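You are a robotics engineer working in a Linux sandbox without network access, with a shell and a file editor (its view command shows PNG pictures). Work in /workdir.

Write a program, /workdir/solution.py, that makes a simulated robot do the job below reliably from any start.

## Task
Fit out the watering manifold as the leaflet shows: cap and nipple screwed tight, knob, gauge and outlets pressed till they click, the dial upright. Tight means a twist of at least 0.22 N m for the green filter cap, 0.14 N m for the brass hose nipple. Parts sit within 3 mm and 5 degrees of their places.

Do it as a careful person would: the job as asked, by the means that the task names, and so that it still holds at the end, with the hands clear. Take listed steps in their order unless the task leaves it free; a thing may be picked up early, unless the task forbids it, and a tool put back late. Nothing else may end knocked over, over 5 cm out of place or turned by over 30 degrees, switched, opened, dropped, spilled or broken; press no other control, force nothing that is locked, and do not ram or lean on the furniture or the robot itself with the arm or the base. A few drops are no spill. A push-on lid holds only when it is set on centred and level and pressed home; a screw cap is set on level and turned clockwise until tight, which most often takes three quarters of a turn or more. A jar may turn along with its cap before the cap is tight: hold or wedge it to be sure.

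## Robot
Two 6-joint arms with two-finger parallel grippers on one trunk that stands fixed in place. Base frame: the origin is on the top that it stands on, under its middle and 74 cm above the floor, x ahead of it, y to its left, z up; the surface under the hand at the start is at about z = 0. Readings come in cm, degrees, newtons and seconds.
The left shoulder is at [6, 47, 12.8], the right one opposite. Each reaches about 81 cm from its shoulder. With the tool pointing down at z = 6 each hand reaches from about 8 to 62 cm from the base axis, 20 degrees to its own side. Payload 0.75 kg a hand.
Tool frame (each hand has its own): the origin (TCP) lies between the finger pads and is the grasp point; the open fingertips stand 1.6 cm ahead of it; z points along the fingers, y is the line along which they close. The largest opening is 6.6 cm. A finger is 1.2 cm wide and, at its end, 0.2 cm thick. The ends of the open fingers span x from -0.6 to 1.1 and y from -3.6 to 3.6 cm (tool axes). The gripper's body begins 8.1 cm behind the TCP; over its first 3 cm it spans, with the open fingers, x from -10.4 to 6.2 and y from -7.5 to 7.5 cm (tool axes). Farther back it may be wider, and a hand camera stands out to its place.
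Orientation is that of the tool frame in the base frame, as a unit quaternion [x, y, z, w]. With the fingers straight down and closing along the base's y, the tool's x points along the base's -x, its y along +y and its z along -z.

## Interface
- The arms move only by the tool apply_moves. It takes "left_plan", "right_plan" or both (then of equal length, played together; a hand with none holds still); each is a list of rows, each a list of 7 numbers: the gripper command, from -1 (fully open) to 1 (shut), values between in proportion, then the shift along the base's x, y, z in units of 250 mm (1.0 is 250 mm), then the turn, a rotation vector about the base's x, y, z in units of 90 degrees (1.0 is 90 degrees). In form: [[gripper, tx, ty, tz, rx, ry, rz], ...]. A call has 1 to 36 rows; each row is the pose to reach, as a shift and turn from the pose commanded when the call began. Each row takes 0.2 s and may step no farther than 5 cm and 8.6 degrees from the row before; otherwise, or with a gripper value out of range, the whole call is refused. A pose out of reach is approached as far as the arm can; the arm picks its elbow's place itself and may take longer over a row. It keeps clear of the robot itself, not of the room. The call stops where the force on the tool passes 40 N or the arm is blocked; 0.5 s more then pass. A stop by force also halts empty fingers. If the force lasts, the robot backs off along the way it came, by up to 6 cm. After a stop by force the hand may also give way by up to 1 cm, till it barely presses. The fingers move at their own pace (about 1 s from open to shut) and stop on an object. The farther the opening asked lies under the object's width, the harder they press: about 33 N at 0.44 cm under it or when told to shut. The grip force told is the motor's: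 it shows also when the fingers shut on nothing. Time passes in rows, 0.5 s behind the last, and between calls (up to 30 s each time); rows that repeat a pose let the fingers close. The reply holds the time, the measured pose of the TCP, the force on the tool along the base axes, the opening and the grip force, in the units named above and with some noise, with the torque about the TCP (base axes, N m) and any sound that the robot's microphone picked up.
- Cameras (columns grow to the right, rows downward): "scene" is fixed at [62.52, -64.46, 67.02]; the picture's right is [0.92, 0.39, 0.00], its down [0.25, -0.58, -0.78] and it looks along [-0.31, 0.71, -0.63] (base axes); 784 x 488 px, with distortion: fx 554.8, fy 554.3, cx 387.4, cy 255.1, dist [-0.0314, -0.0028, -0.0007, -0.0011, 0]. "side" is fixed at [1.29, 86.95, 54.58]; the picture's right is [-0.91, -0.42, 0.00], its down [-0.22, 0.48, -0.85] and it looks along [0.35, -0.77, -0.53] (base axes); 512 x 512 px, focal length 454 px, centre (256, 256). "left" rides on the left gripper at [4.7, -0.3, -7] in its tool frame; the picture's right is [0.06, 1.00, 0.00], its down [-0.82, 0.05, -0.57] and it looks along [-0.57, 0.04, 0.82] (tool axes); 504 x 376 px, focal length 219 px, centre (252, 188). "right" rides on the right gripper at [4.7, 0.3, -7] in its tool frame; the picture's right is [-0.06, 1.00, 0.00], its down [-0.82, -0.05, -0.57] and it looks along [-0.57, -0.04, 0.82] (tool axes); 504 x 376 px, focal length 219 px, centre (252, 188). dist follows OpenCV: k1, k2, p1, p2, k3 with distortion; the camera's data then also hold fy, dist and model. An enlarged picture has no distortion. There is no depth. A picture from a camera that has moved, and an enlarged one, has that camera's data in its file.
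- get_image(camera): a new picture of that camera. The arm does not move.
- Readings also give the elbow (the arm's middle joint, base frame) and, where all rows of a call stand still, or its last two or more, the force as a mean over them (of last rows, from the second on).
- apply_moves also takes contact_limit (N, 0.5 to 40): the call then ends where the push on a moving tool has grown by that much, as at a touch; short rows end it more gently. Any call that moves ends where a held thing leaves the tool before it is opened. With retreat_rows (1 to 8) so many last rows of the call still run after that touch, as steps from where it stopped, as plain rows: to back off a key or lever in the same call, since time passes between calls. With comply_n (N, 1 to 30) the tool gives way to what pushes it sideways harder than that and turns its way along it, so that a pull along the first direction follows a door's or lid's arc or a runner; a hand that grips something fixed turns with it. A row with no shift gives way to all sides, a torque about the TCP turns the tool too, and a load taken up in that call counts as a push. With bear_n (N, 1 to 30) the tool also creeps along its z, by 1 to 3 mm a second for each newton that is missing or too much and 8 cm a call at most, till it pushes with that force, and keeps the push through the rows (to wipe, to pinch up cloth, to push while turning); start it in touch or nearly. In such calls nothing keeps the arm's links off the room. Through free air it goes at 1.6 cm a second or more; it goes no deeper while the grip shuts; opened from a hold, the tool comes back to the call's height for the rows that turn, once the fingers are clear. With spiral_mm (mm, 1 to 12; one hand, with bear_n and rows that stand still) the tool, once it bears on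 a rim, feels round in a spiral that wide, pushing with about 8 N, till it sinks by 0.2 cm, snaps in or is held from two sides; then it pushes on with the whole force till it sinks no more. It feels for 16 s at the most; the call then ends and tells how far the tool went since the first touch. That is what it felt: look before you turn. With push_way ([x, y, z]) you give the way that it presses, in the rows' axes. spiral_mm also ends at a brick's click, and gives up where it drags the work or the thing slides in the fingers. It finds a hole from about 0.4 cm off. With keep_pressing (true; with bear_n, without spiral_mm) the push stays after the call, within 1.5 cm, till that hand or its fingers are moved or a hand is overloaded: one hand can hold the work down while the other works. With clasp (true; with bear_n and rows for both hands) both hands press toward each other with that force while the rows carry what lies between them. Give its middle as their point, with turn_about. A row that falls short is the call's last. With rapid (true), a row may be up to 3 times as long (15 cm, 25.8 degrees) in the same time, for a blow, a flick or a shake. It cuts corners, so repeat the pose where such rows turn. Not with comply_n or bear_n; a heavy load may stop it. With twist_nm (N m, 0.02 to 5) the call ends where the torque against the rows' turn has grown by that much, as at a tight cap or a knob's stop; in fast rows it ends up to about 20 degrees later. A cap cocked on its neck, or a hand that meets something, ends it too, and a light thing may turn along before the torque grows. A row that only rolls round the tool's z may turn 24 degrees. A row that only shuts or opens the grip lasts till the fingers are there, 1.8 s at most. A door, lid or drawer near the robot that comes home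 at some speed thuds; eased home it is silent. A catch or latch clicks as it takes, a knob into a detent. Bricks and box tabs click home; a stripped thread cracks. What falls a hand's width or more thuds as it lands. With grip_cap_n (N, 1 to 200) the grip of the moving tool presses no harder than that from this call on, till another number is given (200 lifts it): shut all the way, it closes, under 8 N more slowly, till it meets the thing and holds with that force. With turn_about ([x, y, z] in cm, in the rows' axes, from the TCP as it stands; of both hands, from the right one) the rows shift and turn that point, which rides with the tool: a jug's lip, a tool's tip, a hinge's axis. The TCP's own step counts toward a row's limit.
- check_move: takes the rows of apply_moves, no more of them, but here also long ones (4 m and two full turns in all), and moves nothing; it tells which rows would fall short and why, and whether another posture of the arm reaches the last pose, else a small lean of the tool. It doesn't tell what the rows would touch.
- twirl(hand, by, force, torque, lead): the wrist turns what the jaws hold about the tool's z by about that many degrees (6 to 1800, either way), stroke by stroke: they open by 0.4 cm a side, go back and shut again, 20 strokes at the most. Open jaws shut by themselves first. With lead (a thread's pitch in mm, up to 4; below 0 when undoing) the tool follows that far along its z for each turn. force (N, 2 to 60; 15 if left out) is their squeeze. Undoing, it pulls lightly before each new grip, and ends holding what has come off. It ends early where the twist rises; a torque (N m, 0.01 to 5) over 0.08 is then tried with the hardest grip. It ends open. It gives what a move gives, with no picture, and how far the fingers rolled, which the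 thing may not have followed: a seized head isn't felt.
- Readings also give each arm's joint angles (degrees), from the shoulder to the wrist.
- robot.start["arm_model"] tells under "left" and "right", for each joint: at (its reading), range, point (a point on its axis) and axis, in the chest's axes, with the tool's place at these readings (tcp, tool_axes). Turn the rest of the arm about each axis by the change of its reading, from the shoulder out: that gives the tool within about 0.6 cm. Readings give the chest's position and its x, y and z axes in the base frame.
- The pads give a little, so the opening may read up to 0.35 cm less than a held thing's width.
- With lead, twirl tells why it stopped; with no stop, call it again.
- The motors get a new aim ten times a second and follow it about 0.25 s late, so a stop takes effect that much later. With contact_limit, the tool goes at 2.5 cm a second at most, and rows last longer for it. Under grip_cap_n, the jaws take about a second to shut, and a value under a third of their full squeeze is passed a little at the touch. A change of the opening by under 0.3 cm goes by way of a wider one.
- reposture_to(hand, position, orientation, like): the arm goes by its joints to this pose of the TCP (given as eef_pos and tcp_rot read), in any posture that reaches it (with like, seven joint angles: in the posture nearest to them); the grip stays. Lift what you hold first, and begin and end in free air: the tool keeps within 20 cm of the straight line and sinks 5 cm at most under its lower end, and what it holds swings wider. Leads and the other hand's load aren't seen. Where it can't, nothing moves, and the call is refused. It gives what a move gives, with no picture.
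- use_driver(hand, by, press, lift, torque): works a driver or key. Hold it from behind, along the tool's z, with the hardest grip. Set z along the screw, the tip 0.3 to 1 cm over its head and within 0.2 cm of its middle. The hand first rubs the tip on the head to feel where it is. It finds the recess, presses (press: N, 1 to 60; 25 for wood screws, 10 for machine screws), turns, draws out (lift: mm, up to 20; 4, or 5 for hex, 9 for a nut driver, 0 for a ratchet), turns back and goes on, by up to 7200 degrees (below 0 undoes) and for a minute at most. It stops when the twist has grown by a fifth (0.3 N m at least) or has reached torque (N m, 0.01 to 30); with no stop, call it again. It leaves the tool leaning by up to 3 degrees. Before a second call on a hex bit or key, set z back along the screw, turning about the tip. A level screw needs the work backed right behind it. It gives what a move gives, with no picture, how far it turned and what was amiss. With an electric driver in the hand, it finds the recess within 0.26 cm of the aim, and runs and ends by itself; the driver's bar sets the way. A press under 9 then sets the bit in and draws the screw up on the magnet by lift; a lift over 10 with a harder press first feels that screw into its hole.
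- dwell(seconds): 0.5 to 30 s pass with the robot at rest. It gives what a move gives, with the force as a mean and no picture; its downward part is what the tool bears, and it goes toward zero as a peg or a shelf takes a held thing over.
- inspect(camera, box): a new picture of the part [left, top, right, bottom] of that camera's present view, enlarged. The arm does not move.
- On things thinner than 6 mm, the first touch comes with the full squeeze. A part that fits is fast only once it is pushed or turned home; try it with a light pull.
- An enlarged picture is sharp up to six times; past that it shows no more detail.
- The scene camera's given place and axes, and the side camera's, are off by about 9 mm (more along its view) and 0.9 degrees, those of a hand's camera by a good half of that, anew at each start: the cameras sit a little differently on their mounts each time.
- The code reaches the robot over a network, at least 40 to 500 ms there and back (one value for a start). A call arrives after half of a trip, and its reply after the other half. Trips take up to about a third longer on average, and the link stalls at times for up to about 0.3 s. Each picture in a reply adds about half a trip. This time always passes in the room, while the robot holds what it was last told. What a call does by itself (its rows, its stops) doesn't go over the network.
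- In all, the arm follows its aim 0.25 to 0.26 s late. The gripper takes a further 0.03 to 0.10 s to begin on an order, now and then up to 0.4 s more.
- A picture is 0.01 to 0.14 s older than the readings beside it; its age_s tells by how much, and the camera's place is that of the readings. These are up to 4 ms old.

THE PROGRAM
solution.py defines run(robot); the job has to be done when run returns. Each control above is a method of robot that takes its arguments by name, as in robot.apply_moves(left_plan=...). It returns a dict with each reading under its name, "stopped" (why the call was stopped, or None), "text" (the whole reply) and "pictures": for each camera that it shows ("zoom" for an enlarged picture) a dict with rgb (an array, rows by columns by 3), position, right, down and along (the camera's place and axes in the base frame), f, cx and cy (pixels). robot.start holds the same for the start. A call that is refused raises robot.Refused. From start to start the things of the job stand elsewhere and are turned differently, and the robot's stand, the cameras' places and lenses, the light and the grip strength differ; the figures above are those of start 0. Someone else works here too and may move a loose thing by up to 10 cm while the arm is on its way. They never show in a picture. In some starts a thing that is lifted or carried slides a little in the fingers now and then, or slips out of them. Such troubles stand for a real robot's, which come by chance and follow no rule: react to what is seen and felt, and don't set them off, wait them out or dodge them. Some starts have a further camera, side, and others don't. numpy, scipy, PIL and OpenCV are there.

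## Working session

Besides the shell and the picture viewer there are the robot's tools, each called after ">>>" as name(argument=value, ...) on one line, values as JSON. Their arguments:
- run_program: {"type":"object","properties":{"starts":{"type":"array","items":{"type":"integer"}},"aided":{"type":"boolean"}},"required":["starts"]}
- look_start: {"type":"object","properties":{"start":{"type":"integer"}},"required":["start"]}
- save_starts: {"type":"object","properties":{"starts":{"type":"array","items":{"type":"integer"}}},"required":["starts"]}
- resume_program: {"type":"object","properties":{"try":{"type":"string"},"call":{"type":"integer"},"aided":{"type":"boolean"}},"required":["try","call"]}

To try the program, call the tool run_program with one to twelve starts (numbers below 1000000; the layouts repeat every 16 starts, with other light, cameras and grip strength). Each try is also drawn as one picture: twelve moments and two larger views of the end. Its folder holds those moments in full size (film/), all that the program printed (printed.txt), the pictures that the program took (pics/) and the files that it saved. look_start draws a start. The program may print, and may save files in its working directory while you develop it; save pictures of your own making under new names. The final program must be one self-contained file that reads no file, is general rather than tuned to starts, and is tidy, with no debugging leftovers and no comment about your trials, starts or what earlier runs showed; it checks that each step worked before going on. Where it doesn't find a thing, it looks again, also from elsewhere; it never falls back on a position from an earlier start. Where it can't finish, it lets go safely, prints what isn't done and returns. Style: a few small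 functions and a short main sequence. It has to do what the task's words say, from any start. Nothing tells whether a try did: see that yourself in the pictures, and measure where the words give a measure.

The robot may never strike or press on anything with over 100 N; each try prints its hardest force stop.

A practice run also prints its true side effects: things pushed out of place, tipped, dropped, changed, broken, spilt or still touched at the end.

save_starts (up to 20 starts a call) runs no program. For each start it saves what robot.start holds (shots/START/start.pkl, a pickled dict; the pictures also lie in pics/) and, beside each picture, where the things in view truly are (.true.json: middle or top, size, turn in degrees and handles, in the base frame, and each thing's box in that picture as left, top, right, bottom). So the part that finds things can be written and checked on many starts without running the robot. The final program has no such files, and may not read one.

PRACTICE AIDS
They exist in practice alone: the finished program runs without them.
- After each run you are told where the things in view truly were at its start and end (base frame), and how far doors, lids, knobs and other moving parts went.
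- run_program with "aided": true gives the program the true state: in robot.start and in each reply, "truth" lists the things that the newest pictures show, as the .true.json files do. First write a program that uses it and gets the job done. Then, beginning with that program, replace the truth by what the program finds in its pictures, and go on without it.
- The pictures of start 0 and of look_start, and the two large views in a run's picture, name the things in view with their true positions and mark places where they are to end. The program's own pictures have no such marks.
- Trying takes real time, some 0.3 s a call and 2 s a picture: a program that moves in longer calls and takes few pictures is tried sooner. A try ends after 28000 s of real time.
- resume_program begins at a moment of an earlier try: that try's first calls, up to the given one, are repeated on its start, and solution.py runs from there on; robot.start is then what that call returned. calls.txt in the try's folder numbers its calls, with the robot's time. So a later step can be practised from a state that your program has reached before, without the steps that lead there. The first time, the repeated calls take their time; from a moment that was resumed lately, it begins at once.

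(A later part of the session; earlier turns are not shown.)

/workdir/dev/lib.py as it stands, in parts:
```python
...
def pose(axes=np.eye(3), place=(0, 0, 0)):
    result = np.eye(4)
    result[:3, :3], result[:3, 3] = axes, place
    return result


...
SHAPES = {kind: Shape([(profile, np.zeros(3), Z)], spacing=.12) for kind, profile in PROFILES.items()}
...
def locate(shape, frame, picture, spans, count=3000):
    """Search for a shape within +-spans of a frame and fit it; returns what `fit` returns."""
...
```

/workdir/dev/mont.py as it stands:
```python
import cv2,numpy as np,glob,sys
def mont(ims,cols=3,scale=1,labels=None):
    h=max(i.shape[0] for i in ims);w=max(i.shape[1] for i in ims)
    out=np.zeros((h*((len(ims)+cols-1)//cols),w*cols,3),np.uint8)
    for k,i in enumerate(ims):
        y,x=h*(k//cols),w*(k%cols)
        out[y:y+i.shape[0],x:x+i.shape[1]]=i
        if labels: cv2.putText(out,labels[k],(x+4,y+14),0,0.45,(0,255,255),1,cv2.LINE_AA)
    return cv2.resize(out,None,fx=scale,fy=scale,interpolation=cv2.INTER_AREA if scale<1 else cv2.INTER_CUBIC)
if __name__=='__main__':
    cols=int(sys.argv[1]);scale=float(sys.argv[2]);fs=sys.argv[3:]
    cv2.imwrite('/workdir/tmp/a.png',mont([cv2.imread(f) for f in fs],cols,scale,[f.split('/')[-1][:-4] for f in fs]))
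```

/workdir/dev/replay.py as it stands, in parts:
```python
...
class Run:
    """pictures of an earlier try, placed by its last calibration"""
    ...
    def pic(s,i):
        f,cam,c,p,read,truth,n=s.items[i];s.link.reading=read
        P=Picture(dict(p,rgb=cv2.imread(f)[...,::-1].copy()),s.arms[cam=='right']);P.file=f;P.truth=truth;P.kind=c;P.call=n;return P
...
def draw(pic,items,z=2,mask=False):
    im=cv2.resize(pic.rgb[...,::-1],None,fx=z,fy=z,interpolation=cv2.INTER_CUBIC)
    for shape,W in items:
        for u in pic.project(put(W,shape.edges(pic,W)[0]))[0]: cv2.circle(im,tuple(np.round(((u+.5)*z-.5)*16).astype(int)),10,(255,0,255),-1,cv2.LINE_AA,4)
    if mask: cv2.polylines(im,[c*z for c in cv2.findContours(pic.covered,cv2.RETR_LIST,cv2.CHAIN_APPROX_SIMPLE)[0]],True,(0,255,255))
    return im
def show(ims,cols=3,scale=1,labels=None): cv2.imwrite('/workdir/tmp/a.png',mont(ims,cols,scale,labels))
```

>>> run_program(starts=[3,6,7,8,9,12], aided=true)

```text
start 3: the program ran to its end; ended at 576 s after 306 calls; force stops 0; side effects: none; picture: runs/011_start3/film.png
truly, at the start (base frame, cm): yellow filter screen middle [20.6, -5.7, 2.9], turned 82.0 degrees; orange seal ring middle [22.5, 35.8, 0.3], turned -98.0 degrees; green filter cap middle [13.3, 21.9, 2.0], turned -56.0 degrees; brass hose nipple middle [44.0, -6.8, 2.1], turned 97.0 degrees; black tap knob middle [35.1, 1.2, 2.5], turned 22.0 degrees; pressure gauge middle [51.3, 43.9, 2.0], turned 161.0 degrees; white blanking plug middle [21.6, -1.6, 1.5], turned -23.0 degrees; white blanking plug middle [16.9, -32.2, 1.5], turned 11.0 degrees; red dripper middle [30.5, -23.6, 2.1], turned -61.0 degrees; red dripper middle [12.3, -23.7, 2.1], turned -147.0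 degrees; red dripper middle [13.1, 0.0, 2.1], turned -132.0 degrees; blue mister middle [42.3, -36.8, 4.2], turned -69.0 degrees; blue mister middle [45.2, -29.7, 4.2], turned -69.0 degrees; blue mister middle [47.2, -35.0, 4.2], turned -69.0 degrees; outlet block middle [38.9, -35.1, 0.9], turned -69.0 degrees; fitting block middle [36.5, 29.5, 0.9], turned -90.0 degrees
truly, at the end (base frame, cm): yellow filter screen middle [31.5, 5.3, 5.9], turned 73.0 degrees; orange seal ring middle [22.5, 35.9, 0.3], turned -99.0 degrees; green filter cap middle [31.5, 5.4, 7.9], turned -66.0 degrees; brass hose nipple middle [44.0, -6.8, 2.1], turned 97.0 degrees; pressure gauge middle [31.5, -0.6, 6.2], turned 91.0 degrees; white blanking plug middle [21.5, 5.4, 0.8], turned 0.0 degrees; white blanking plug middle [28.5, -13.6, 5.7], turned 16.0 degrees; red dripper middle [28.5, -5.2, 6.3], turned -45.0 degrees; red dripper middle [28.5, -9.4, 6.3], turned 121.0 degrees; red dripper middle [28.5, -17.8, 6.3], turned -74.0 degrees; blue mister middle [34.5, -13.6, 7.8], turned -61.0 degrees; blue mister middle [34.5, -17.8, 7.8], turned -4.0 degrees; blue mister middle [34.5, -5.2, 7.8], turned -60.0 degrees; dark slat middle [33.2, -55.1, 0.8], turned -89.0 degrees; dark slat middle [28.0, -55.5, 0.8], turned -92.0 degrees; eye nut middle [21.5, -51.5, 1.8], turned 0.0 degrees
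calls 307 real 763 cpu 80

start 6: the program ran to its end; ended at 655 s after 428 calls; force stops 0; side effects: none; picture: runs/011_start6/film.png
truly, at the start (base frame, cm): yellow filter screen middle [29.1, -17.1, 2.9], turned -103.0 degrees; orange seal ring middle [22.2, 11.8, 0.3], turned 26.0 degrees; green filter cap middle [41.0, 8.8, 2.8], turned -69.0 degrees; brass hose nipple middle [17.8, 27.4, 2.1], turned 81.0 degrees; black tap knob middle [25.8, 33.4, 1.7], turned 6.0 degrees; pressure gauge middle [49.9, 4.1, 2.0], turned -129.0 degrees; white blanking plug middle [47.2, -6.8, 1.5], turned 132.0 degrees; white blanking plug middle [17.6, -17.7, 1.5], turned -30.0 degrees; red dripper middle [27.5, -1.6, 2.1], turned -176.0 degrees; red dripper middle [58.1, -26.7, 2.1], turned 81.0 degrees; red dripper middle [42.3, -25.3, 2.1], turned -26.0 degrees; blue mister middle [36.4, -36.7, 4.2], turned -93.0 degrees; blue mister middle [41.9, -31.4, 4.2], turned -93.0 degrees; blue mister middle [41.6, -37.0, 4.2], turned -93.0 degrees; outlet block middle [33.9, -33.8, 0.9], turned -93.0 degrees; manifold leaflet middle [64.2, 4.5, 13.3], turned -89.0 degrees
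truly, at the end (base frame, cm): yellow filter screen middle [36.5, 5.5, 5.9], turned -93.0 degrees; orange seal ring middle [36.5, 5.5, 5.5], turned -120.0 degrees; green filter cap middle [36.5, 5.4, 8.0], turned 9.0 degrees; brass hose nipple middle [36.5, 16.2, 7.1], turned 83.0 degrees; black tap knob middle [36.5, 11.2, 5.9], turned -46.0 degrees; pressure gauge middle [36.5, -0.6, 6.2], turned 179.0 degrees; white blanking plug middle [33.5, -13.6, 5.7], turned 134.0 degrees; white blanking plug middle [39.5, -9.4, 5.7], turned -45.0 degrees; red dripper middle [33.5, -5.2, 6.3], turned -135.0 degrees; red dripper middle [33.5, -17.8, 6.3], turned 44.0 degrees; red dripper middle [33.5, -9.4, 6.4], turned 104.0 degrees; blue mister middle [39.5, -13.6, 7.8], turned -94.0 degrees; blue mister middle [39.5, -17.8, 7.8], turned -34.0 degrees; blue mister middle [39.5, -5.2, 7.8], turned -93.0 degrees; eye nut middle [26.5, -51.5, 1.8], turned 0.0 degrees; dark slat middle [33.0, -55.5, 0.8], turned -92.0 degrees
calls 429 real 960 cpu 90

start 7: the program ran to its end; ended at 554 s after 326 calls; force stops 1, the hardest at 40 N; side effects: none; picture: runs/011_start7/film.png
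truly, at the start (base frame, cm): yellow filter screen middle [44.2, 8.8, 2.9], turned 31.0 degrees; orange seal ring middle [15.5, 35.4, 0.3], turned -59.0 degrees; green filter cap middle [19.1, 16.1, 2.0], turned 9.0 degrees; brass hose nipple middle [50.3, -5.1, 2.1], turned 140.0 degrees; black tap knob middle [41.0, 19.2, 1.7], turned -109.0 degrees; pressure gauge middle [47.9, 34.8, 2.0], turned 157.0 degrees; white blanking plug middle [27.3, -7.2, 1.5], turned 98.0 degrees; white blanking plug middle [22.0, -19.6, 1.5], turned -156.0 degrees; red dripper middle [8.5, -25.7, 2.1], turned -128.0 degrees; red dripper middle [34.4, 0.7, 2.9], turned -88.0 degrees; red dripper middle [25.2, 2.0, 2.1], turned -158.0 degrees; blue mister middle [37.6, -38.2, 4.2], turned -95.0 degrees; blue mister middle [43.2, -33.0, 4.2], turned -95.0 degrees; blue mister middle [42.8, -38.6, 4.2], turned -95.0 degrees; outlet block middle [35.2, -35.2, 0.9], turned -95.0 degrees; fitting block middle [40.1, 32.8, 0.9], turned -70.0 degrees
truly, at the end (base frame, cm): yellow filter screen middle [36.5, 5.4, 5.9], turned 33.0 degrees; orange seal ring middle [15.5, 35.4, 0.3], turned -59.0 degrees; green filter cap middle [36.5, 5.4, 8.0], turned -156.0 degrees; brass hose nipple middle [50.3, -5.1, 2.1], turned 140.0 degrees; black tap knob middle [41.0, 19.2, 1.7], turned -109.0 degrees; pressure gauge middle [36.5, -0.6, 6.2], turned 75.0 degrees; white blanking plug middle [39.5, -9.4, 5.7], turned 105.0 degrees; white blanking plug middle [33.5, -13.6, 5.7], turned -166.0 degrees; red dripper middle [33.5, -9.4, 6.3], turned -77.0 degrees; red dripper middle [34.4, 0.7, 2.9], turned -88.0 degrees; red dripper middle [33.5, -5.2, 6.3], turned -121.0 degrees; blue mister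 middle [39.5, -13.6, 7.8], turned -93.0 degrees; blue mister middle [54.2, -18.8, 0.8], turned -178.0 degrees; blue mister middle [39.5, -5.2, 7.8], turned -94.0 degrees; eye nut middle [26.5, -51.5, 1.8], turned 0.0 degrees; dark slat middle [33.0, -55.5, 0.8], turned -92.0 degrees
calls 327 real 772 cpu 79

start 8: the program ran to its end; ended at 600 s after 334 calls; force stops 0; side effects: none; picture: runs/011_start8/film.png
truly, at the start (base frame, cm): yellow filter screen middle [14.7, 28.0, 2.9], turned 43.0 degrees; orange seal ring middle [40.6, 45.7, 0.3], turned 143.0 degrees; green filter cap middle [35.8, 40.3, 2.0], turned -126.0 degrees; brass hose nipple middle [31.7, -2.1, 2.9], turned 123.0 degrees; black tap knob middle [46.8, 16.5, 1.7], turned 129.0 degrees; pressure gauge middle [46.0, -4.0, 2.0], turned -5.0 degrees; white blanking plug middle [37.8, -23.3, 1.5], turned -174.0 degrees; white blanking plug middle [13.8, -10.6, 1.5], turned 106.0 degrees; red dripper middle [59.1, -35.3, 2.1], turned 68.0 degrees; red dripper middle [41.6, -18.8, 2.9], turned -67.0 degrees; red dripper middle [46.9, -23.4, 2.1], turned 40.0 degrees; blue mister middle [32.9, -35.9, 4.2], turned -82.0 degrees; blue mister middle [37.3, -29.6, 4.2], turned -82.0 degrees; blue mister middle [38.1, -35.2, 4.2], turned -82.0 degrees; outlet block middle [29.9, -33.5, 0.9], turned -82.0 degrees; manifold leaflet middle [62.4, -2.9, 13.3], turned -89.0 degrees
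truly, at the end (base frame, cm): yellow filter screen middle [36.4, 5.4, 5.9], turned 58.0 degrees; orange seal ring middle [39.9, 45.8, 0.3], turned 147.0 degrees; green filter cap middle [31.5, 49.0, 2.0], turned -127.0 degrees; brass hose nipple middle [36.5, 16.2, 7.1], turned -101.0 degrees; black tap knob middle [36.5, 11.2, 5.9], turned 90.0 degrees; pressure gauge middle [36.5, -0.6, 6.2], turned 0.0 degrees; white blanking plug middle [33.5, -13.6, 5.7], turned 138.0 degrees; white blanking plug middle [39.5, -9.4, 5.7], turned 90.0 degrees; red dripper middle [33.5, -9.4, 6.3], turned -180.0 degrees; red dripper middle [33.5, -17.8, 6.4], turned -105.0 degrees; red dripper middle [33.5, -5.2, 6.3], turned 75.0 degrees; blue mister middle [39.5, -13.6, 7.8], turned -71.0 degrees; blue mister middle [39.5, -17.8, 7.8], turned -16.0 degrees; blue mister middle [39.5, -5.2, 7.8], turned -74.0 degrees; eye nut middle [26.5, -51.5, 1.8], turned 0.0 degrees; dark slat middle [33.0, -55.5, 0.8], turned -92.0 degrees
calls 335 real 810 cpu 87

start 9: the program ran to its end; ended at 798 s after 451 calls; force stops 2, the hardest at 54 N; side effects: none; picture: runs/011_start9/film.png
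truly, at the start (base frame, cm): yellow filter screen middle [25.1, 24.3, 2.9], turned -97.0 degrees; orange seal ring middle [21.1, 41.3, 0.3], turned -23.0 degrees; green filter cap middle [43.4, 16.2, 2.0], turned 82.0 degrees; brass hose nipple middle [16.6, 9.6, 2.1], turned -108.0 degrees; black tap knob middle [19.1, 15.6, 1.7], turned -28.0 degrees; pressure gauge middle [54.6, 30.0, 2.0], turned 17.0 degrees; white blanking plug middle [8.1, -12.2, 1.5], turned 153.0 degrees; white blanking plug middle [13.8, -13.4, 1.5], turned 86.0 degrees; red dripper middle [45.4, -33.3, 2.1], turned 8.0 degrees; red dripper middle [43.4, 1.9, 2.1], turned -58.0 degrees; red dripper middle [47.9, -28.5, 2.1], turned 168.0 degrees; blue mister middle [35.9, -26.9, 4.2], turned -88.0 degrees; blue mister middle [41.0, -21.1, 4.2], turned -88.0 degrees; blue mister middle [41.1, -26.7, 4.2], turned -88.0 degrees; fitting block middle [36.5, 34.5, 0.9], turned -90.0 degrees; manifold leaflet middle [58.6, 4.2, 13.3], turned -86.0 degrees
truly, at the end (base frame, cm): yellow filter screen middle [31.4, 10.4, 5.9], turned -89.0 degrees; orange seal ring middle [21.0, 41.5, 0.3], turned -28.0 degrees; green filter cap middle [31.5, 10.4, 7.8], turned -18.0 degrees; brass hose nipple middle [31.5, 21.2, 6.8], turned 32.0 degrees; black tap knob middle [31.5, 16.2, 5.9], turned -90.0 degrees; pressure gauge middle [54.6, 30.0, 2.0], turned 17.0 degrees; white blanking plug middle [28.5, -8.6, 5.7], turned 149.0 degrees; white blanking plug middle [34.5, -4.4, 5.7], turned 75.0 degrees; red dripper middle [28.5, -0.2, 6.3], turned -1.0 degrees; red dripper middle [28.5, -12.8, 6.4], turned -45.0 degrees; red dripper middle [28.5, -4.4, 6.3], turned -150.0 degrees; blue mister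 middle [34.5, -12.8, 7.8], turned -152.0 degrees; blue mister middle [34.5, -8.6, 7.8], turned -91.0 degrees; blue mister middle [34.5, -0.2, 7.8], turned -90.0 degrees; dark slat middle [28.0, -50.5, 0.8], turned -92.0 degrees; dark slat middle [33.2, -50.1, 0.8], turned -89.0 degrees
calls 452 real 1104 cpu 87

start 12: the program ran to its end; ended at 713 s after 394 calls; force stops 0; side effects: none; picture: runs/011_start12/film.png
truly, at the start (base frame, cm): yellow filter screen middle [19.6, 26.1, 2.9], turned 42.0 degrees; orange seal ring middle [32.3, 49.9, 0.3], turned 10.0 degrees; green filter cap middle [16.3, 19.6, 2.0], turned -96.0 degrees; brass hose nipple middle [49.1, 34.4, 2.1], turned 136.0 degrees; black tap knob middle [23.1, 33.5, 1.7], turned 58.0 degrees; pressure gauge middle [43.1, 2.9, 2.0], turned 106.0 degrees; white blanking plug middle [44.6, -11.6, 1.5], turned -160.0 degrees; white blanking plug middle [10.4, -31.6, 1.5], turned -6.0 degrees; red dripper middle [25.3, -6.9, 2.1], turned 146.0 degrees; red dripper middle [40.6, -15.0, 2.1], turned -161.0 degrees; red dripper middle [41.6, -7.7, 2.1], turned -155.0 degrees; blue mister middle [35.3, -32.1, 4.2], turned -102.0 degrees; blue mister middle [41.6, -27.7, 4.2], turned -102.0 degrees; blue mister middle [40.4, -33.2, 4.2], turned -102.0 degrees; outlet block middle [33.4, -28.8, 0.9], turned -102.0 degrees; fitting block middle [36.5, 34.5, 0.9], turned -90.0 degrees
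truly, at the end (base frame, cm): yellow filter screen middle [31.5, 10.4, 5.9], turned 39.0 degrees; orange seal ring middle [31.5, 10.4, 5.5], turned -35.0 degrees; green filter cap middle [31.5, 10.4, 7.8], turned 156.0 degrees; brass hose nipple middle [31.5, 21.2, 7.0], turned -122.0 degrees; black tap knob middle [31.5, 16.2, 5.9], turned 1.0 degrees; pressure gauge middle [31.5, 4.4, 6.2], turned 46.0 degrees; white blanking plug middle [28.5, -8.6, 5.7], turned -135.0 degrees; white blanking plug middle [34.5, -4.4, 5.7], turned -3.0 degrees; red dripper middle [28.5, -12.8, 6.3], turned -150.0 degrees; red dripper middle [28.5, -4.4, 6.3], turned -90.0 degrees; red dripper middle [28.5, -0.2, 6.3], turned -119.0 degrees; blue mister middle [34.5, -12.8, 7.8], turned -32.0 degrees; blue mister middle [34.5, -8.6, 7.8], turned -106.0 degrees; blue mister middle [34.5, -0.2, 7.8], turned -105.0 degrees; dark slat middle [28.0, -50.5, 0.8], turned -92.0 degrees; dark slat middle [33.2, -50.1, 0.8], turned -89.0 degrees
calls 395 real 969 cpu 90
```

```bash
cd /workdir; head -150 runs/011_start6/say.txt | cut -c1-260
```

```text
fingers 0.9
fingers 1.0
0.66/2.6 0.61/1.7 0.67/1.8 0.66/3.4 0.76/2.0 0.74/3.6
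[-0.1   0.8  -1.2   0.21 -2.94 -2.51  0.09 -0.49 -0.59] [-0.33 -0.2   0.68] 
 [ 0. -0.  0.  0. -0. -0.  0.  0.  0.] [-0. -0.  0.] [38.04 -0.9  -0.01]
fingers 1.0
fingers 0.99
0.75/2.6 0.72/1.9 0.73/2.9 0.69/2.6 0.70/2.3 0.69/2.2
[-1.47  1.08 -1.41  0.11 -2.97 -2.89  0.01 -0.52 -0.65] [-0.33 -0.22  0.69] 
 [ 0.64  0.48 -0.07 -4.76  1.08 -0.73  0.67 -0.18  0.04] [0.26 0.28 0.68] [36.93 -1.77 -0.13]

== ring left 1.7 [345.  10.] call 64 94.7
check ['stopped', 'text', 'every row is in reach', 'truth', 'pictures'] every row is in reach
measure ring 0.95 [ 0.44 -0.5   0.58] T[22.2, 11.8] tilt 0 yaw 26.0 z[0.0, 0.5]
measure ring 0.95 [-0.04 -0.01 -0.18] T[22.2, 11.8] tilt 0 yaw 26.0 z[0.0, 0.5]
settle 2 [-0.09 -0.02 -0.14] -0.14
grip 4.53 33.0 T[22.5, 11.8] tilt 1 yaw 17.0 z[0.0, 0.6]
settle 1 [-0.08 -0.27  1.75]
held 0.58 [ 0.57 -0.81 -0.09] [-0.13 -0.02 -0.04] man 0.76 [-0.15 -0.06 -0.02] w 4.53 T[37.1, 5.3] tilt 0 yaw 35.0 z[8.8, 9.3]
settle 2 [-0.04  0.    0.03]
held 0.62 [ 0.28 -0.42 -0.05] [-0.15 -0.01  0.12] man 0.8 [-0.17 -0.06  0.  ] w 4.53 T[36.9, 5.5] tilt 2 yaw 35.0 z[6.9, 7.6]
settle 1 [ 0.04 -0.02 -0.07]
[ 0.05 -0.08  1.45] t123 F[-2.6, 1.8, 20.3] M[0.27, 0.36, 0.04] w4.55 [] T[36.7, 5.4] tilt 27 yaw 37.0 z[4.9, 8.2]
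t125 F[1.0, -1.7, -4.5] M[-0.15, -0.2, -0.03] w5.41 []
measure ring 0.39 [0.47 0.38 0.38] T[36.5, 5.4] tilt 21 yaw 33.0 z[5.3, 7.6]

== screen right 0.7 [15. 20.] call 85 125.3
check ['stopped', 'text', 'every row is in reach', 'truth', 'pictures'] every row is in reach
measure screen 0.77 [ 0.07 -0.59 -0.22] T[29.1, -17.1] tilt 0 yaw -103.0 z[0.0, 5.8]
measure screen 0.87 [ 0.07 -0.   -0.05] T[29.1, -17.1] tilt 0 yaw -103.0 z[0.0, 5.8]
settle 3 [-0.13  0.02 -0.09] -0.09
grip 2.27 33.4 T[29.1, -17.0] tilt 0 yaw -103.0 z[0.0, 5.8]
settle 1 [-0.09  0.04 -0.16]
held 0.91 [-0.25 -0.75  0.09] [ 0.02  0.07 -0.07] man 0.79 [-0.11  0.02  0.01] w 2.27 T[36.4, 5.5] tilt 2 yaw -90.0 z[7.4, 13.3]
settle 0 [-0.05  0.06 -0.1 ]
held 0.89 [-0.08 -0.3   0.03] [ 0.    0.01 -0.04] man 0.77 [-0.12  0.03  0.02] w 2.27 T[36.4, 5.5] tilt 2 yaw -90.0 z[7.4, 13.3]
settle 3 [0.02 0.01 0.04]
4 [-0.02 -0.    0.65] t157 F[9.66, 17.08, 1.61] M[-0.1, 0.08, -0.01] w2.27 [] T[36.5, 5.4] tilt 1 yaw -91.0 z[4.0, 9.8]
4 [-0.01  0.04  0.07] t159 F[7.22, 12.82, 3.47] M[-0.24, 0.17, 0.0] w2.27 [] T[36.5, 5.4] tilt 1 yaw -90.0 z[3.4, 9.3]
t162 F[-4.8, -9.3, -3.9] M[0.13, -0.17, 0.02] w3.17 []
measure screen 0.68 [ 0.25 -0.18 -0.51] T[36.5, 5.5] tilt 0 yaw -93.0 z[3.0, 8.8]

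== cap left 2.2 [15.  0.] call 108 161.7
check ['stopped', 'text', 'every row is in reach', 'truth', 'pictures'] every row is in reach
measure cap 0.81 [ 0.66 -0.9  -0.44] T[41.0, 8.8] tilt 0 yaw -69.0 z[0.8, 4.8]
measure cap 0.83 [-0.08 -0.01 -0.03] T[41.0, 8.8] tilt 0 yaw -69.0 z[0.8, 4.8]
settle 3 [0.01 0.05 0.01] 0.15
grip 4.47 33.3 T[41.0, 8.9] tilt 0 yaw -69.0 z[0.8, 4.8]
settle 1 [-0.08 -0.16  1.47]
held 0.8 [ 0.03 -0.19 -0.  ] [ 0.03  0.01 -0.09] man 0.67 [-0.08  0.02  0.  ] w 4.47 T[36.5, 5.3] tilt 0 yaw -92.0 z[11.4, 15.5]
settle 1 [ 0.02 -0.01  0.17]
held 0.79 [ 0.02 -0.09 -0.  ] [-0.01 -0.    0.01] man 0.69 [-0.12 -0.01 -0.02] w 4.47 T[36.5, 5.5] tilt 1 yaw -92.0 z[10.1, 14.1]
settle 0 [0.08 0.02 0.19]
[-0.    0.07  2.  ]
[ 0.03 -0.11  0.45] t192 F[5.04, -7.0, 2.16] M[0.48, 0.11, 0.01] w4.46 [] T[36.5, 5.4] tilt 0 yaw -93.0 z[6.3, 10.3]
stroke 195 [ 0.   -0.12  0.21] t196 F[-3.1, 3.0, 7.0] M[-0.35, 0.39, 0.03] w4.43 [] T[36.5, 5.4] tilt 0 yaw 71.0 z[6.2, 10.2]
regrip [-0.04  0.18 -0.9 ] [ 0.    0.13 -0.9 ] [-0.21 -0.  ]
stroke 474 [-0.17  0.03 -1.15] t208 F[4.9, -6.6, 9.0] M[0.09, 0.24, 0.07] w4.57 [] T[36.5, 5.4] tilt 0 yaw 152.0 z[6.0, 10.0]
regrip [-0.19  0.23 -1.57] [ 0.06  0.26 -1.65] [-1.02  1.57]
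stroke 548 [ 0.12 -0.07 -1.74] t216 F[5.8, -6.5, 5.0] M[0.1, 0.17, -0.1] w4.56 ['stopped in row 6 (left hand): the torque grew by the amount asked; the commanded pose is now the measured one'] T[36.5, 5.4] tilt 0 yaw 83.0 z[6.0, 10.0]
  more 553 t217 F[0.6, -1.3, 0.2] M[0.23, 0.02, 0.08] w4.56 [] T[36.5, 5.4] tilt 0 yaw 80.0 z[6.0, 10.0]
  more 559 t218 F[1.3, -0.8, 0.2] M[0.29, 0.03, 0.07] w4.56 [] T[36.5, 5.4] tilt 0 yaw 74.0 z[6.0, 10.0]
  more 565 t219 F[-1.2, 0.5, 0.1] M[0.09, -0.08, 0.05] w4.56 [] T[36.5, 5.4] tilt 0 yaw 68.0 z[6.0, 10.0]
  more 571 t220 F[0.1, 0.0, 0.6] M[0.05, -0.13, 0.12] w4.56 [] T[36.5, 5.4] tilt 0 yaw 63.0 z[6.0, 10.0]
  more 576 t221 F[5.0, -5.9, 3.8] M[0.33, 0.02, 0.24] w4.56 [] T[36.5, 5.4] tilt 0 yaw 58.0 z[6.0, 10.0]
  more 582 t222 F[2.5, -3.5, 1.4] M[0.32, 0.0, 0.21] w4.56 [] T[36.5, 5.4] tilt 0 yaw 52.0 z[6.0, 10.0]
  more 589 t223 F[-1.7, 2.1, -0.2] M[-0.09, -0.31, 0.18] w4.56 [] T[36.5, 5.4] tilt 0 yaw 46.0 z[6.0, 10.0]
  more 595 t224 F[0.2, -0.4, -0.2] M[-0.06, -0.26, 0.12] w4.56 [] T[36.5, 5.4] tilt 0 yaw 39.0 z[6.0, 10.0]
  more 601 t225 F[2.1, -4.7, 2.6] M[0.17, -0.09, 0.11] w4.56 [] T[36.5, 5.4] tilt 0 yaw 33.0 z[6.0, 10.0]
  more 606 t226 F[1.5, -2.2, 1.0] M[0.38, -0.21, 0.28] w4.56 [] T[36.5, 5.4] tilt 0 yaw 28.0 z[6.0, 10.0]
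  more 613 t227 F[-0.7, -0.6, 0.5] M[0.16, -0.09, 0.19] w4.56 [] T[36.5, 5.4] tilt 0 yaw 22.0 z[6.0, 10.0]
  more 619 t228 F[-0.8, 0.3, 0.1] M[-0.07, -0.32, 0.1] w4.56 [] T[36.5, 5.4] tilt 0 yaw 16.0 z[6.0, 10.0]
  more 625 t229 F[-3.4, 1.4, 0.3] M[-0.02, -0.42, 0.2] w4.56 [] T[36.5, 5.4] tilt 0 yaw 10.0 z[6.0, 10.0]
  more 631 t230 F[-0.5, 0.6, -0.1] M[0.0, -0.37, 0.23] w4.56 [] T[36.5, 5.4] tilt 0 yaw 4.0 z[6.0, 10.0]
t233 F[0.8, -0.9, -4.2] M[-0.18, -0.11, 0.01] w5.56 []
measure cap 0.8 [0.2  0.12 0.03] T[36.5, 5.4] tilt 0 yaw 3.0 z[6.0, 10.0]

== nipple left 1.7 [0. 0.] call 152 233.0
check ['stopped', 'text', 'every row is in reach', 'truth', 'pictures'] every row is in reach
measure nipple 0.67 [ 1.18 -0.46  0.08] T[17.8, 27.4] tilt 0 yaw 81.0 z[0.0, 4.2]
measure nipple 0.63 [-0.07 -0.01  0.07] T[17.8, 27.4] tilt 0 yaw 81.0 z[0.0, 4.2]
settle 2 [ 0.02 -0.07 -0.07] -0.07
grip 2.78 32.8 T[17.8, 27.4] tilt 0 yaw 81.0 z[0.0, 4.2]
settle 1 [ 0.3  -0.14  1.82]
held 0.59 [ 0.38  0.06 -0.  ] [ 0.07 -0.08  0.04] man 0.75 [-0.   -0.04  0.06] w 2.78 T[36.7, 16.1] tilt 1 yaw 74.0 z[8.0, 12.2]
settle 1 [-0.05 -0.    0.04]
held 0.69 [-0.75 -0.06  0.  ] [-0.01 -0.    0.03] man 0.69 [-0.02 -0.03  0.07] w 2.78 T[36.5, 16.2] tilt 1 yaw 74.0 z[6.3, 10.5]
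settle 0 [-0.02 -0.02 -0.01]
[-0.01 -0.05  0.51] t257 F[0.47, -0.74, 5.13] M[0.17, 0.18, -0.03] w2.78 [] T[36.5, 16.2] tilt 0 yaw 74.0 z[5.2, 9.4]
stroke 181 [ 0.11 -0.07  0.43] t261 F[-5.4, 4.8, 4.7] M[-0.53, -0.18, 0.06] w2.77 [] T[36.5, 16.2] tilt 0 yaw -107.0 z[5.1, 9.3]
regrip [-0.18 -0.07 -0.19] [ 0.04 -0.04 -0.21] [-0.75  1.39]
stroke 272 [ 0.01 -0.06 -0.26] t270 F[-0.5, -0.2, 1.4] M[-0.2, -0.05, -0.06] w2.72 ['stopped in row 8 (left hand): the torque grew by the amount asked; the commanded pose is now the measured one'] T[36.5, 16.2] tilt 0 yaw 165.0 z[5.0, 9.2]
  more 277 t271 F[0.4, -0.8, 0.6] M[0.22, -0.2, 0.0] w2.72 [] T[36.5, 16.2] tilt 0 yaw 160.0 z[5.0, 9.2]
  more 283 t272 F[3.4, -2.5, 2.4] M[0.48, 0.01, 0.0] w2.72 [] T[36.5, 16.2] tilt 0 yaw 154.0 z[5.0, 9.2]
  more 290 t273 F[-2.3, 1.8, -0.2] M[0.17, -0.27, 0.01] w2.72 [] T[36.5, 16.2] tilt 0 yaw 148.0 z[5.0, 9.2]
  more 296 t274 F[-3.0, 1.2, 2.6] M[0.15, -0.54, 0.08] w2.72 [] T[36.5, 16.2] tilt 0 yaw 142.0 z[5.0, 9.2]
  more 301 t275 F[-4.3, 2.7, 0.4] M[0.03, -0.36, 0.09] w2.72 [] T[36.5, 16.2] tilt 0 yaw 137.0 z[5.0, 9.2]
  more 307 t276 F[-4.9, 3.8, -0.5] M[0.04, -0.43, 0.12] w2.72 [] T[36.5, 16.2] tilt 0 yaw 131.0 z[5.0, 9.2]
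  more 313 t277 F[-2.3, 1.5, -0.6] M[0.12, -0.54, 0.07] w2.72 [] T[36.5, 16.2] tilt 0 yaw 125.0 z[5.0, 9.2]
  more 319 t278 F[-1.7, 0.2, -0.5] M[0.13, -0.45, 0.11] w2.72 [] T[36.5, 16.2] tilt 0 yaw 119.0 z[5.0, 9.2]
  more 326 t279 F[0.6, -1.6, 2.7] M[0.35, -0.22, 0.09] w2.72 [] T[36.5, 16.2] tilt 0 yaw 113.0 z[5.0, 9.2]
  more 332 t280 F[-1.2, 1.3, -0.6] M[0.06, -0.53, 0.08] w2.72 [] T[36.5, 16.2] tilt 0 yaw 107.0 z[5.0, 9.2]
  more 338 t281 F[-0.4, -0.6, 2.8] M[0.11, -0.36, 0.12] w2.72 [] T[36.5, 16.2] tilt 0 yaw 101.0 z[5.0, 9.2]
  more 344 t282 F[0.1, -0.2, 0.5] M[0.26, -0.25, 0.07] w2.72 [] T[36.5, 16.2] tilt 0 yaw 95.0 z[5.0, 9.2]
  more 350 t283 F[-3.1, 1.9, -0.5] M[-0.02, -0.53, 0.11] w2.72 [] T[36.5, 16.2] tilt 0 yaw 89.0 z[5.0, 9.2]
  more 356 t284 F[-4.3, 2.1, 0.7] M[-0.09, -0.58, 0.19] w2.72 [] T[36.5, 16.2] tilt 0 yaw 83.0 z[5.0, 9.2]
t287 F[1.0, -1.0, -4.4] M[-0.24, -0.11, 0.01] w3.63 []
measure nipple 0.71 [0.25 0.13 0.31] T[36.5, 16.2] tilt 0 yaw 83.0 z[5.0, 9.2]

== knob left 0.4 [345.  10.] call 189 286.7
check ['stopped', 'text', 'every row is in reach', 'truth', 'pictures'] every row is in reach
measure knob 0.65 [ 1.45 -0.5   0.15] T[25.8, 33.4] tilt 0 yaw 6.0 z[0.0, 3.3]
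measure knob 0.66 [-0.12 -0.02  0.07] T[25.8, 33.4] tilt 0 yaw 6.0 z[0.0, 3.3]
settle 2 [-0.07  0.04 -0.05] -0.05
grip 2.9 32.5 T[25.9, 33.7] tilt 3 yaw 6.0 z[-0.1, 3.4]
settle 1 [ 0.14 -0.39  1.79]
held 0.52 [ 0.19  0.21 -0.03] [-0.    0.11  0.11] man 0.76 [ 0.09  0.04 -0.03] w 2.9 T[36.8, 10.9] tilt 2 yaw -46.0 z[7.5, 10.9]
settle 2 [0.   0.   0.07]
held 0.62 [ 0.24  0.33 -0.04] [-0.04  0.06  0.08] man 0.76 [ 0.08  0.03 -0.04] w 2.9 T[36.7, 11.3] tilt 3 yaw -46.0 z[5.8, 9.3]
settle 5 [0.02 0.03 0.07]
4 [-0.03 -0.09  0.62] t321 F[0.6, -1.26, 3.75] M[0.21, 0.16, 0.01] w2.90 [] T[36.5, 11.3] tilt 2 yaw -46.0 z[4.8, 8.2]
8 [-0.07 -0.19 -0.01] t322 F[-1.12, -0.08, 9.56] M[0.34, -0.01, 0.07] w2.86 ['heard: snap'] T[36.5, 11.2] tilt 0 yaw -46.0 z[4.2, 7.5]
t325 F[-0.7, -1.3, -5.3] M[-0.23, -0.09, 0.03] w3.72 []
measure knob 0.69 [ 0.03  0.01 -0.03] T[36.5, 11.2] tilt 0 yaw -46.0 z[4.2, 7.5]

== gauge left 1.2 [315.  20.] call 214 325.0
check ['stopped', 'text', 'every row is in reach', 'truth', 'pictures'] every row is in reach
measure gauge 0.87 [ 0.46 -1.06 -0.33] T[49.9, 4.1] tilt 0 yaw -129.0 z[0.0, 3.9]
measure gauge 0.8 [-0.04  0.04 -0.02] T[49.9, 4.1] tilt 0 yaw -129.0 z[0.0, 3.9]
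settle 4 [-0.03  0.01  0.06] 0.27
grip 3.84 32.8 T[50.0, 4.2] tilt 1 yaw -129.0 z[0.0, 3.9]
settle 1 [-0.19 -0.22  2.33]
held 0.82 [ 0.21 -0.04 -0.08] [-0.09 -0.04  0.09] man 0.62 [-0.01  0.07 -0.11] w 3.84 T[36.4, -0.7] tilt 1 yaw 178.0 z[8.3, 12.3]
settle 2 [-0.04  0.06  0.05]
held 0.78 [ 0.07 -0.29 -0.03] [-0.04 -0.01  0.04] man 0.55 [-0.03  0.06 -0.07] w 3.81 T[36.6, -0.3] tilt 1 yaw 179.0 z[6.0, 10.0]
settle 0 [-0.04  0.03 -0.01]
4 [-0.19 -0.25  0.79] t352 F[1.09, -2.12, 4.34] M[0.14, 0.11, -0.07] w3.81 [] T[36.5, -0.5] tilt 1 yaw 179.0 z[5.1, 9.1]
8 [-0.21 -0.31 -0.1 ] t354 F[1.15, -2.25, 7.05] M[0.32, 0.23, -0.12] w3.81 ['heard: snap'] T[36.5, -0.6] tilt 1 yaw 179.0 z[4.2, 8.1]
t356 F[-0.1, -0.5, -4.3] M[-0.21, -0.12, 0.05] w4.83 []
measure gauge 0.72 [ 0.09 -0.09 -0.2 ] T[36.5, -0.6] tilt 0 yaw 179.0 z[4.2, 8.1]

== plug right 0.2 [15. 10.] call 237 356.2
check ['stopped', 'text', 'every row is in reach', 'truth', 'pictures'] every row is in reach
measure plug 1.0 [ 0.02 -0.46 -0.14] T[17.6, -17.7] tilt 0 yaw -30.0 z[0.0, 3.0]
measure plug 0.94 [ 0.   -0.02 -0.02] T[17.6, -17.7] tilt 0 yaw -30.0 z[0.0, 3.0]
settle 3 [-0.1   0.06 -0.06] -0.06
grip 1.44 33.2 T[17.5, -17.7] tilt 0 yaw -30.0 z[0.0, 3.0]
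settle 1 [0.23 0.   1.57]
held 0.67 [ 0.07 -0.2  -0.01] [ 0.03  0.04 -0.  ] man 0.85 [-0.09  0.04 -0.01] w 1.44 T[39.8, -9.4] tilt 1 yaw -46.0 z[7.6, 10.6]
settle 1 [0.02 0.05 0.22]
```

```bash
cd /workdir; for s in 3 7 8 9; do echo "#### $s"; sed -n '3p;8p' runs/011_start$s/say.txt; grep -A9 "== ring" runs/011_start$s/say.txt | grep -v "^check" | cut -c1-200 | awk '/^$/{exit}1'; done; grep -h "TROUBLE\|no plan\|none for" runs/011_start*/say.txt | cut -c1-250;  grep -h "^check" runs/011_start*/say.txt | grep -v "every row is in reach$" | cut -c1-450
```

```text
#### 3
0.73/2.8 0.70/2.3 0.73/2.4 0.72/1.2 0.75/1.6 0.78/2.3
0.63/1.2 0.61/1.2 0.65/2.4 0.68/1.0 0.66/1.5 0.62/1.7
== ring left 1.7 [0. 0.] call 64 116.7
measure ring 0.99 [-1.06  0.22  0.62] T[22.5, 35.8] tilt 0 yaw -98.0 z[0.0, 0.5]
measure ring 1.0 [-0.06 -0.04 -0.11] T[22.5, 35.8] tilt 0 yaw -98.0 z[0.0, 0.5]
settle 2 [-0.07 -0.02 -0.03] -0.03
grip 0.0 25.4 T[22.5, 35.8] tilt 0 yaw -98.0 z[0.0, 0.5]
#### 7
0.76/2.9 0.67/1.9 0.71/1.5 0.70/2.8 0.78/1.1 0.75/3.4
0.74/1.7 0.71/0.7 0.76/1.8 0.72/1.6 0.71/1.9 0.70/2.2
== ring left 2.4 [75. 10.] call 64 103.7
measure ring 0.97 [ 0.15 -0.66  0.8 ] T[15.5, 35.4] tilt 0 yaw -59.0 z[0.0, 0.5]
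measure ring 0.98 [-0.01 -0.08 -0.04] T[15.5, 35.4] tilt 0 yaw -59.0 z[0.0, 0.5]
settle 7 [-0.02  0.05  3.57] 3.58
grip 0.0 23.6 T[15.5, 35.4] tilt 0 yaw -59.0 z[0.0, 0.5]
#### 8
0.78/1.3 0.78/1.0 0.80/2.3 0.74/1.8 0.79/2.0 0.76/2.4
0.73/1.0 0.73/1.4 0.75/1.3 0.70/1.2 0.67/2.0 0.67/1.0
== ring left 1.7 [15. 10.] call 64 111.2
measure ring 0.99 [-0.59  0.37  0.65] T[40.6, 45.7] tilt 0 yaw 143.0 z[0.0, 0.5]
measure ring 0.97 [-0.03 -0.05 -0.09] T[40.6, 45.7] tilt 0 yaw 143.0 z[0.0, 0.5]
settle 2 [-0.06  0.02 -0.01] -0.01
grip 0.01 20.6 T[40.6, 45.7] tilt 0 yaw 143.0 z[0.0, 0.5]
#### 9
0.75/1.4 0.69/1.5 0.76/2.7 0.72/1.5 0.75/1.9 0.78/2.1
0.73/1.6 0.70/1.5 0.76/1.8 0.71/0.9 0.70/1.7 0.68/1.3
== ring left 1.9 [0. 0.] call 64 113.2
measure ring 0.98 [-0.06  0.02  0.74] T[21.1, 41.3] tilt 0 yaw -23.0 z[0.0, 0.5]
measure ring 0.97 [ 0.01  0.01 -0.11] T[21.1, 41.3] tilt 0 yaw -23.0 z[0.0, 0.5]
settle 4 [ 0.06  0.04 -0.03] -0.03
grip 0.0 21.5 T[21.0, 42.3] tilt 0 yaw -27.0 z[0.0, 0.5]
  none for nipple [44.  -6.8  0. ] 16
no plan nipple
TROUBLE the arm did not arrive
  none for nipple [50.3 -5.1  0. ] 0
no plan nipple
TROUBLE the left arm was stopped: stopped in row 2 (left hand): the force on the tool passed its limit at 40 N (the readings are from after the stop); the commanded pose is now the measured one
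  none for dripper [34.4  0.7  0.8] 0
  none for dripper [34.4  0.7  0.8] 0
  none for dripper [34.4  0.7  0.8] 0
no plan dripper
check ['stopped', 'text', 'right hand would fall short', 'truth', 'pictures'] right hand would fall short: row 4 (row 4: the arm would meet the robot's body; short by 1.7 cm and 0.0 degrees; no clear posture reaches the last pose from here; it does with the tool turned by [-15.0, 0.0, -1.0] degrees about the base axes)
check ['stopped', 'text', 'left hand would fall short', 'truth', 'pictures'] left hand would fall short: row 7, 8, 9, 10, 11, 12, 13 (row 7: the arm is stretched; short by 0.4 cm and 8.0 degrees; another posture of the arm reaches the last pose)
check ['stopped', 'text', 'left hand would fall short', 'truth', 'pictures'] left hand would fall short: row 5 (row 5: the arm would meet the robot's body; short by 5.0 cm and 2.0 degrees; no clear posture reaches the last pose from here; it does with the tool turned by [12.0, 27.0, 7.0] degrees about the base axes)
```

```bash
cd /workdir; for s in 12 9; do echo "#### $s"; awk '/== cap/{f=1} /== knob/{f=0} f' runs/011_start$s/say.txt | grep "stroke\|more\|==" | sed 's/ w[0-9.]* / /; s/stopped in row.*one//; s/T\[[0-9., ]*\] tilt//; s/ t[0-9]* / /' | cut -c1-150 | awk '!/more/ || NR%2==0'; done
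```

```text
#### 12
== cap left 0.6 [0. 0.] call 104 180.5
stroke 209 [ 0.03 -0.07  0.23] F[-5.1, 6.2, 5.2] M[-0.39, -0.08, 0.04] []  0 yaw 61.0 z[6.2, 10.2]
stroke 488 [-0.1   0.04 -0.73] F[1.4, -4.2, 7.9] M[0.43, 0.04, 0.04] []  0 yaw 140.0 z[6.0, 10.0]
stroke 752 [-0.04  0.05 -1.33] F[3.3, -4.0, 9.9] M[0.38, 0.14, 0.15] []  0 yaw -127.0 z[5.9, 9.9]
stroke 759 [ 0.12  0.26 -1.87] F[2.2, -3.9, 2.0] M[0.17, 0.17, -0.14] ['']  0 yaw -139.0 z[5.9, 9.9]
  more 762 F[-3.0, 3.8, 0.0] M[-0.66, -0.68, 0.18] []  0 yaw -146.0 z[5.9, 9.9]
  more 775 F[1.2, 2.6, -4.6] M[0.03, -0.14, 0.14] []  0 yaw -171.0 z[5.9, 9.9]
  more 785 F[3.7, -0.9, 1.0] M[0.14, -0.15, 0.39] []  0 yaw 170.0 z[5.8, 9.8]
  more 797 F[6.1, -4.9, 0.8] M[0.18, -0.14, 0.48] []  0 yaw 165.0 z[5.8, 9.8]
== nipple left 2.4 [75.  0.] call 144 260.9
stroke 181 [ 0.13 -0.06  0.38] F[-6.8, 4.7, 6.8] M[0.0, -0.15, 0.06] []  0 yaw -122.0 z[5.1, 9.3]
stroke 445 [ 0.22 -0.04 -0.36] F[0.5, -3.7, 5.2] M[0.21, 0.09, 0.1] []  0 yaw -33.0 z[4.9, 9.1]
stroke 450 [ 0.06 -0.03 -0.53] F[1.8, -1.6, 0.2] M[-0.05, 0.05, -0.07] ['']  0 yaw -41.0 z[4.9, 9.1]
  more 454 F[-1.0, 0.9, -0.7] M[-0.14, -0.65, 0.18] []  0 yaw -51.0 z[4.9, 9.1]
  more 467 F[-0.5, 2.9, -2.5] M[-0.02, -0.37, 0.09] []  0 yaw -75.0 z[4.9, 9.1]
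  more 479 F[2.5, 2.5, -6.3] M[0.15, -0.01, 0.16] []  0 yaw -98.0 z[4.9, 9.1]
  more 490 F[6.3, -0.2, -7.1] M[0.32, -0.09, 0.33] []  0 yaw -121.0 z[4.9, 9.1]
#### 9
== cap left 0.9 [300.   0.] call 97 170.2
stroke 195 [ 0.16 -0.18  0.2 ] F[2.4, -2.1, 4.9] M[0.07, 0.09, 0.0] []  0 yaw -59.0 z[6.2, 10.2]
stroke 474 [-0.13 -0.03 -0.84] F[2.1, -3.7, 4.2] M[0.19, -0.18, 0.06] []  0 yaw 21.0 z[6.0, 10.0]
stroke 739 [-0.12  0.02 -1.44] F[3.3, -4.8, 9.3] M[0.39, -0.02, 0.01] []  0 yaw 116.0 z[5.9, 9.9]
stroke 745 [ 0.26  0.39 -1.81] F[2.5, -3.4, 0.9] M[0.32, 0.35, 0.06] ['']  0 yaw 104.0 z[5.9, 9.9]
  more 750 F[-1.4, 2.9, 0.2] M[-0.66, -0.74, 0.23] []  0 yaw 94.0 z[5.9, 9.9]
  more 763 F[4.1, -1.2, -1.3] M[0.31, -0.04, 0.01] []  0 yaw 68.0 z[5.9, 9.9]
  more 775 F[2.6, 1.8, -8.9] M[-0.42, -0.6, 0.03] []  0 yaw 44.0 z[5.8, 9.9]
  more 786 F[10.5, -5.5, -12.6] M[-0.03, -0.21, 0.21] []  0 yaw 23.0 z[5.8, 9.8]
== nipple left 1.9 [45.  0.] call 142 264.7
stroke 196 [ 0.25 -0.11  0.46] F[-1.4, -0.6, 7.2] M[0.17, -0.01, 0.03] []  0 yaw 17.0 z[5.1, 9.3]
stroke 347 [ 0.07 -0.03 -0.19] F[2.1, -2.5, 0.2] M[0.12, 0.08, -0.08] ['']  0 yaw -135.0 z[5.0, 9.2]
  more 358 F[0.0, -0.2, 2.5] M[0.07, -0.25, 0.09] []  0 yaw -146.0 z[5.0, 9.2]
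  more 370 F[-3.8, 3.0, 1.4] M[-0.06, -0.4, 0.12] []  0 yaw -158.0 z[5.0, 9.2]
  more 382 F[1.4, -0.7, 5.1] M[0.3, -0.3, 0.06] []  0 yaw -170.0 z[5.0, 9.2]
  more 394 F[-2.5, 1.4, 3.1] M[0.0, -0.4, 0.11] []  0 yaw 178.0 z[5.0, 9.2]
  more 407 F[-2.9, 0.4, 3.1] M[0.04, -0.21, 0.07] []  0 yaw 165.0 z[5.0, 9.2]
  more 419 F[0.0, 0.9, 2.1] M[0.09, 0.08, 0.05] []  0 yaw 153.0 z[5.0, 9.2]
  more 432 F[-0.6, -0.5, 3.0] M[0.24, 0.18, 0.05] []  0 yaw 141.0 z[4.9, 9.1]
stroke 435 [ 0.05 -0.22 -0.14] F[0.8, -1.0, 1.0] M[-0.11, -0.3, -0.13] ['']  0 yaw 140.0 z[4.9, 9.1]
  more 439 F[1.0, 0.6, 2.8] M[-0.05, -0.26, 0.23] []  0 yaw 132.0 z[4.9, 9.1]
  more 452 F[-2.1, 4.0, -3.0] M[0.1, -0.16, 0.11] []  0 yaw 115.0 z[4.9, 9.1]
  more 464 F[-0.6, 2.9, 1.1] M[0.07, 0.02, 0.0] []  0 yaw 104.0 z[4.9, 9.1]
  more 476 F[-1.7, 4.3, 0.6] M[-0.14, -0.28, 0.07] []  0 yaw 93.0 z[4.9, 9.1]
  more 489 F[-0.3, 1.5, 0.1] M[0.04, -0.23, 0.08] []  0 yaw 82.0 z[4.9, 9.1]
  more 501 F[1.4, 0.2, -0.5] M[0.2, -0.09, 0.01] []  0 yaw 70.0 z[4.9, 9.1]
  more 512 F[4.0, -3.4, -0.5] M[0.47, 0.04, -0.01] []  0 yaw 59.0 z[4.9, 9.1]
stroke 635 [-0.08  0.01 -0.08] F[2.0, -1.8, 0.9] M[0.19, 0.0, -0.05] ['']  0 yaw -65.0 z[4.8, 9.0]
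  more 645 F[-1.6, -0.2, 4.4] M[0.37, -0.47, 0.14] []  0 yaw -75.0 z[4.8, 9.0]
  more 657 F[-2.2, -0.4, 3.1] M[0.26, -0.56, 0.22] []  0 yaw -87.0 z[4.8, 9.0]
  more 669 F[-0.3, -0.8, 1.9] M[0.25, -0.64, 0.11] []  0 yaw -100.0 z[4.8, 9.0]
  more 682 F[-5.3, 4.0, -0.5] M[0.02, -0.62, 0.09] []  0 yaw -113.0 z[4.8, 9.0]
  more 694 F[-1.8, 0.3, 0.6] M[0.1, -0.6, 0.03] []  0 yaw -126.0 z[4.8, 9.0]
  more 706 F[-2.6, 1.9, 0.0] M[0.01, -0.5, 0.07] []  0 yaw -138.0 z[4.8, 9.0]
  more 719 F[-3.7, 4.0, -1.2] M[-0.05, -0.44, 0.06] []  0 yaw -151.0 z[4.8, 9.0]
stroke 722 [ 0.07 -0.13 -0.07] F[1.3, -0.1, 0.3] M[0.06, -0.19, -0.09] ['']  0 yaw -159.0 z[4.8, 9.0]
  more 726 F[-3.0, 2.6, 2.4] M[-0.1, -0.73, 0.19] []  0 yaw -168.0 z[4.8, 9.0]
  more 738 F[-1.5, 2.8, 4.7] M[0.16, -0.79, 0.09] []  0 yaw 167.0 z[4.8, 9.0]
  more 750 F[-0.1, 4.7, -1.2] M[0.21, -0.01, 0.13] []  0 yaw 143.0 z[4.8, 9.0]
  more 763 F[-1.0, 7.8, -4.7] M[-0.09, -0.28, 0.06] []  0 yaw 115.0 z[4.8, 9.0]
  more 776 F[2.3, 5.4, -8.1] M[-0.19, -0.47, -0.02] []  0 yaw 87.0 z[4.7, 8.9]
  more 788 F[10.5, -1.2, -11.6] M[0.1, -0.12, -0.03] []  0 yaw 62.0 z[4.7, 8.9]
  more 798 F[11.3, 4.0, -5.9] M[0.21, 0.05, 0.13] []  0 yaw 130.0 z[4.8, 9.0]
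```

```bash
cd /workdir/dev; cat > u5.py <<'E'
from replay import *
def at(R,call,k=0): return R.pic([i for i,t in enumerate(R.items) if t[6]>=call][k])
ims=[]
R=Run('011_start9')
for k in (0,1):
    p=at(R,64,k); t=[t for t in p.truth if 'ring' in t['name']][0]; print(t)
    W,sh,H=locate(SHAPES['ring'],pose(place=(*t['centre'][:2],0)),p,(.003,.003,.003,2,2,.15)); print(W[:3,3],sh)
    ims.append(draw(p,[(SHAPES['ring'],W)],1))
R=Run('011_start6')
ims.append(at(R,64,3).rgb[...,::-1])
ims+= [at(R,214,k).rgb[...,::-1] for k in (3,4)]
ims.append([R.pic(i) for i,t in enumerate(R.items) if t[2]=='zoom' and t[6]<64][-1].rgb[...,::-1])
print([i.shape for i in ims])
show(ims,3,1)
E
python3 u5.py
```

```text
{'name': 'orange seal ring', 'centre': [21.1, 41.3, 0.3], 'size': [4.6, 4.6, 0.5], 'yaw': -23.0, 'tilt': 0, 'foot_top_z': [0.0, 0.5]}
[21.04 41.32  0.74] 0.9574829931972789
{'name': 'orange seal ring', 'centre': [21.1, 41.3, 0.3], 'size': [4.6, 4.6, 0.5], 'yaw': -23.0, 'tilt': 0, 'foot_top_z': [0.0, 0.5]}
[21.05 41.33  0.63] 0.9692307692307692
[(376, 504, 3), (376, 504, 3), (376, 504, 3), (376, 504, 3), (376, 504, 3), (376, 504, 3)]
```

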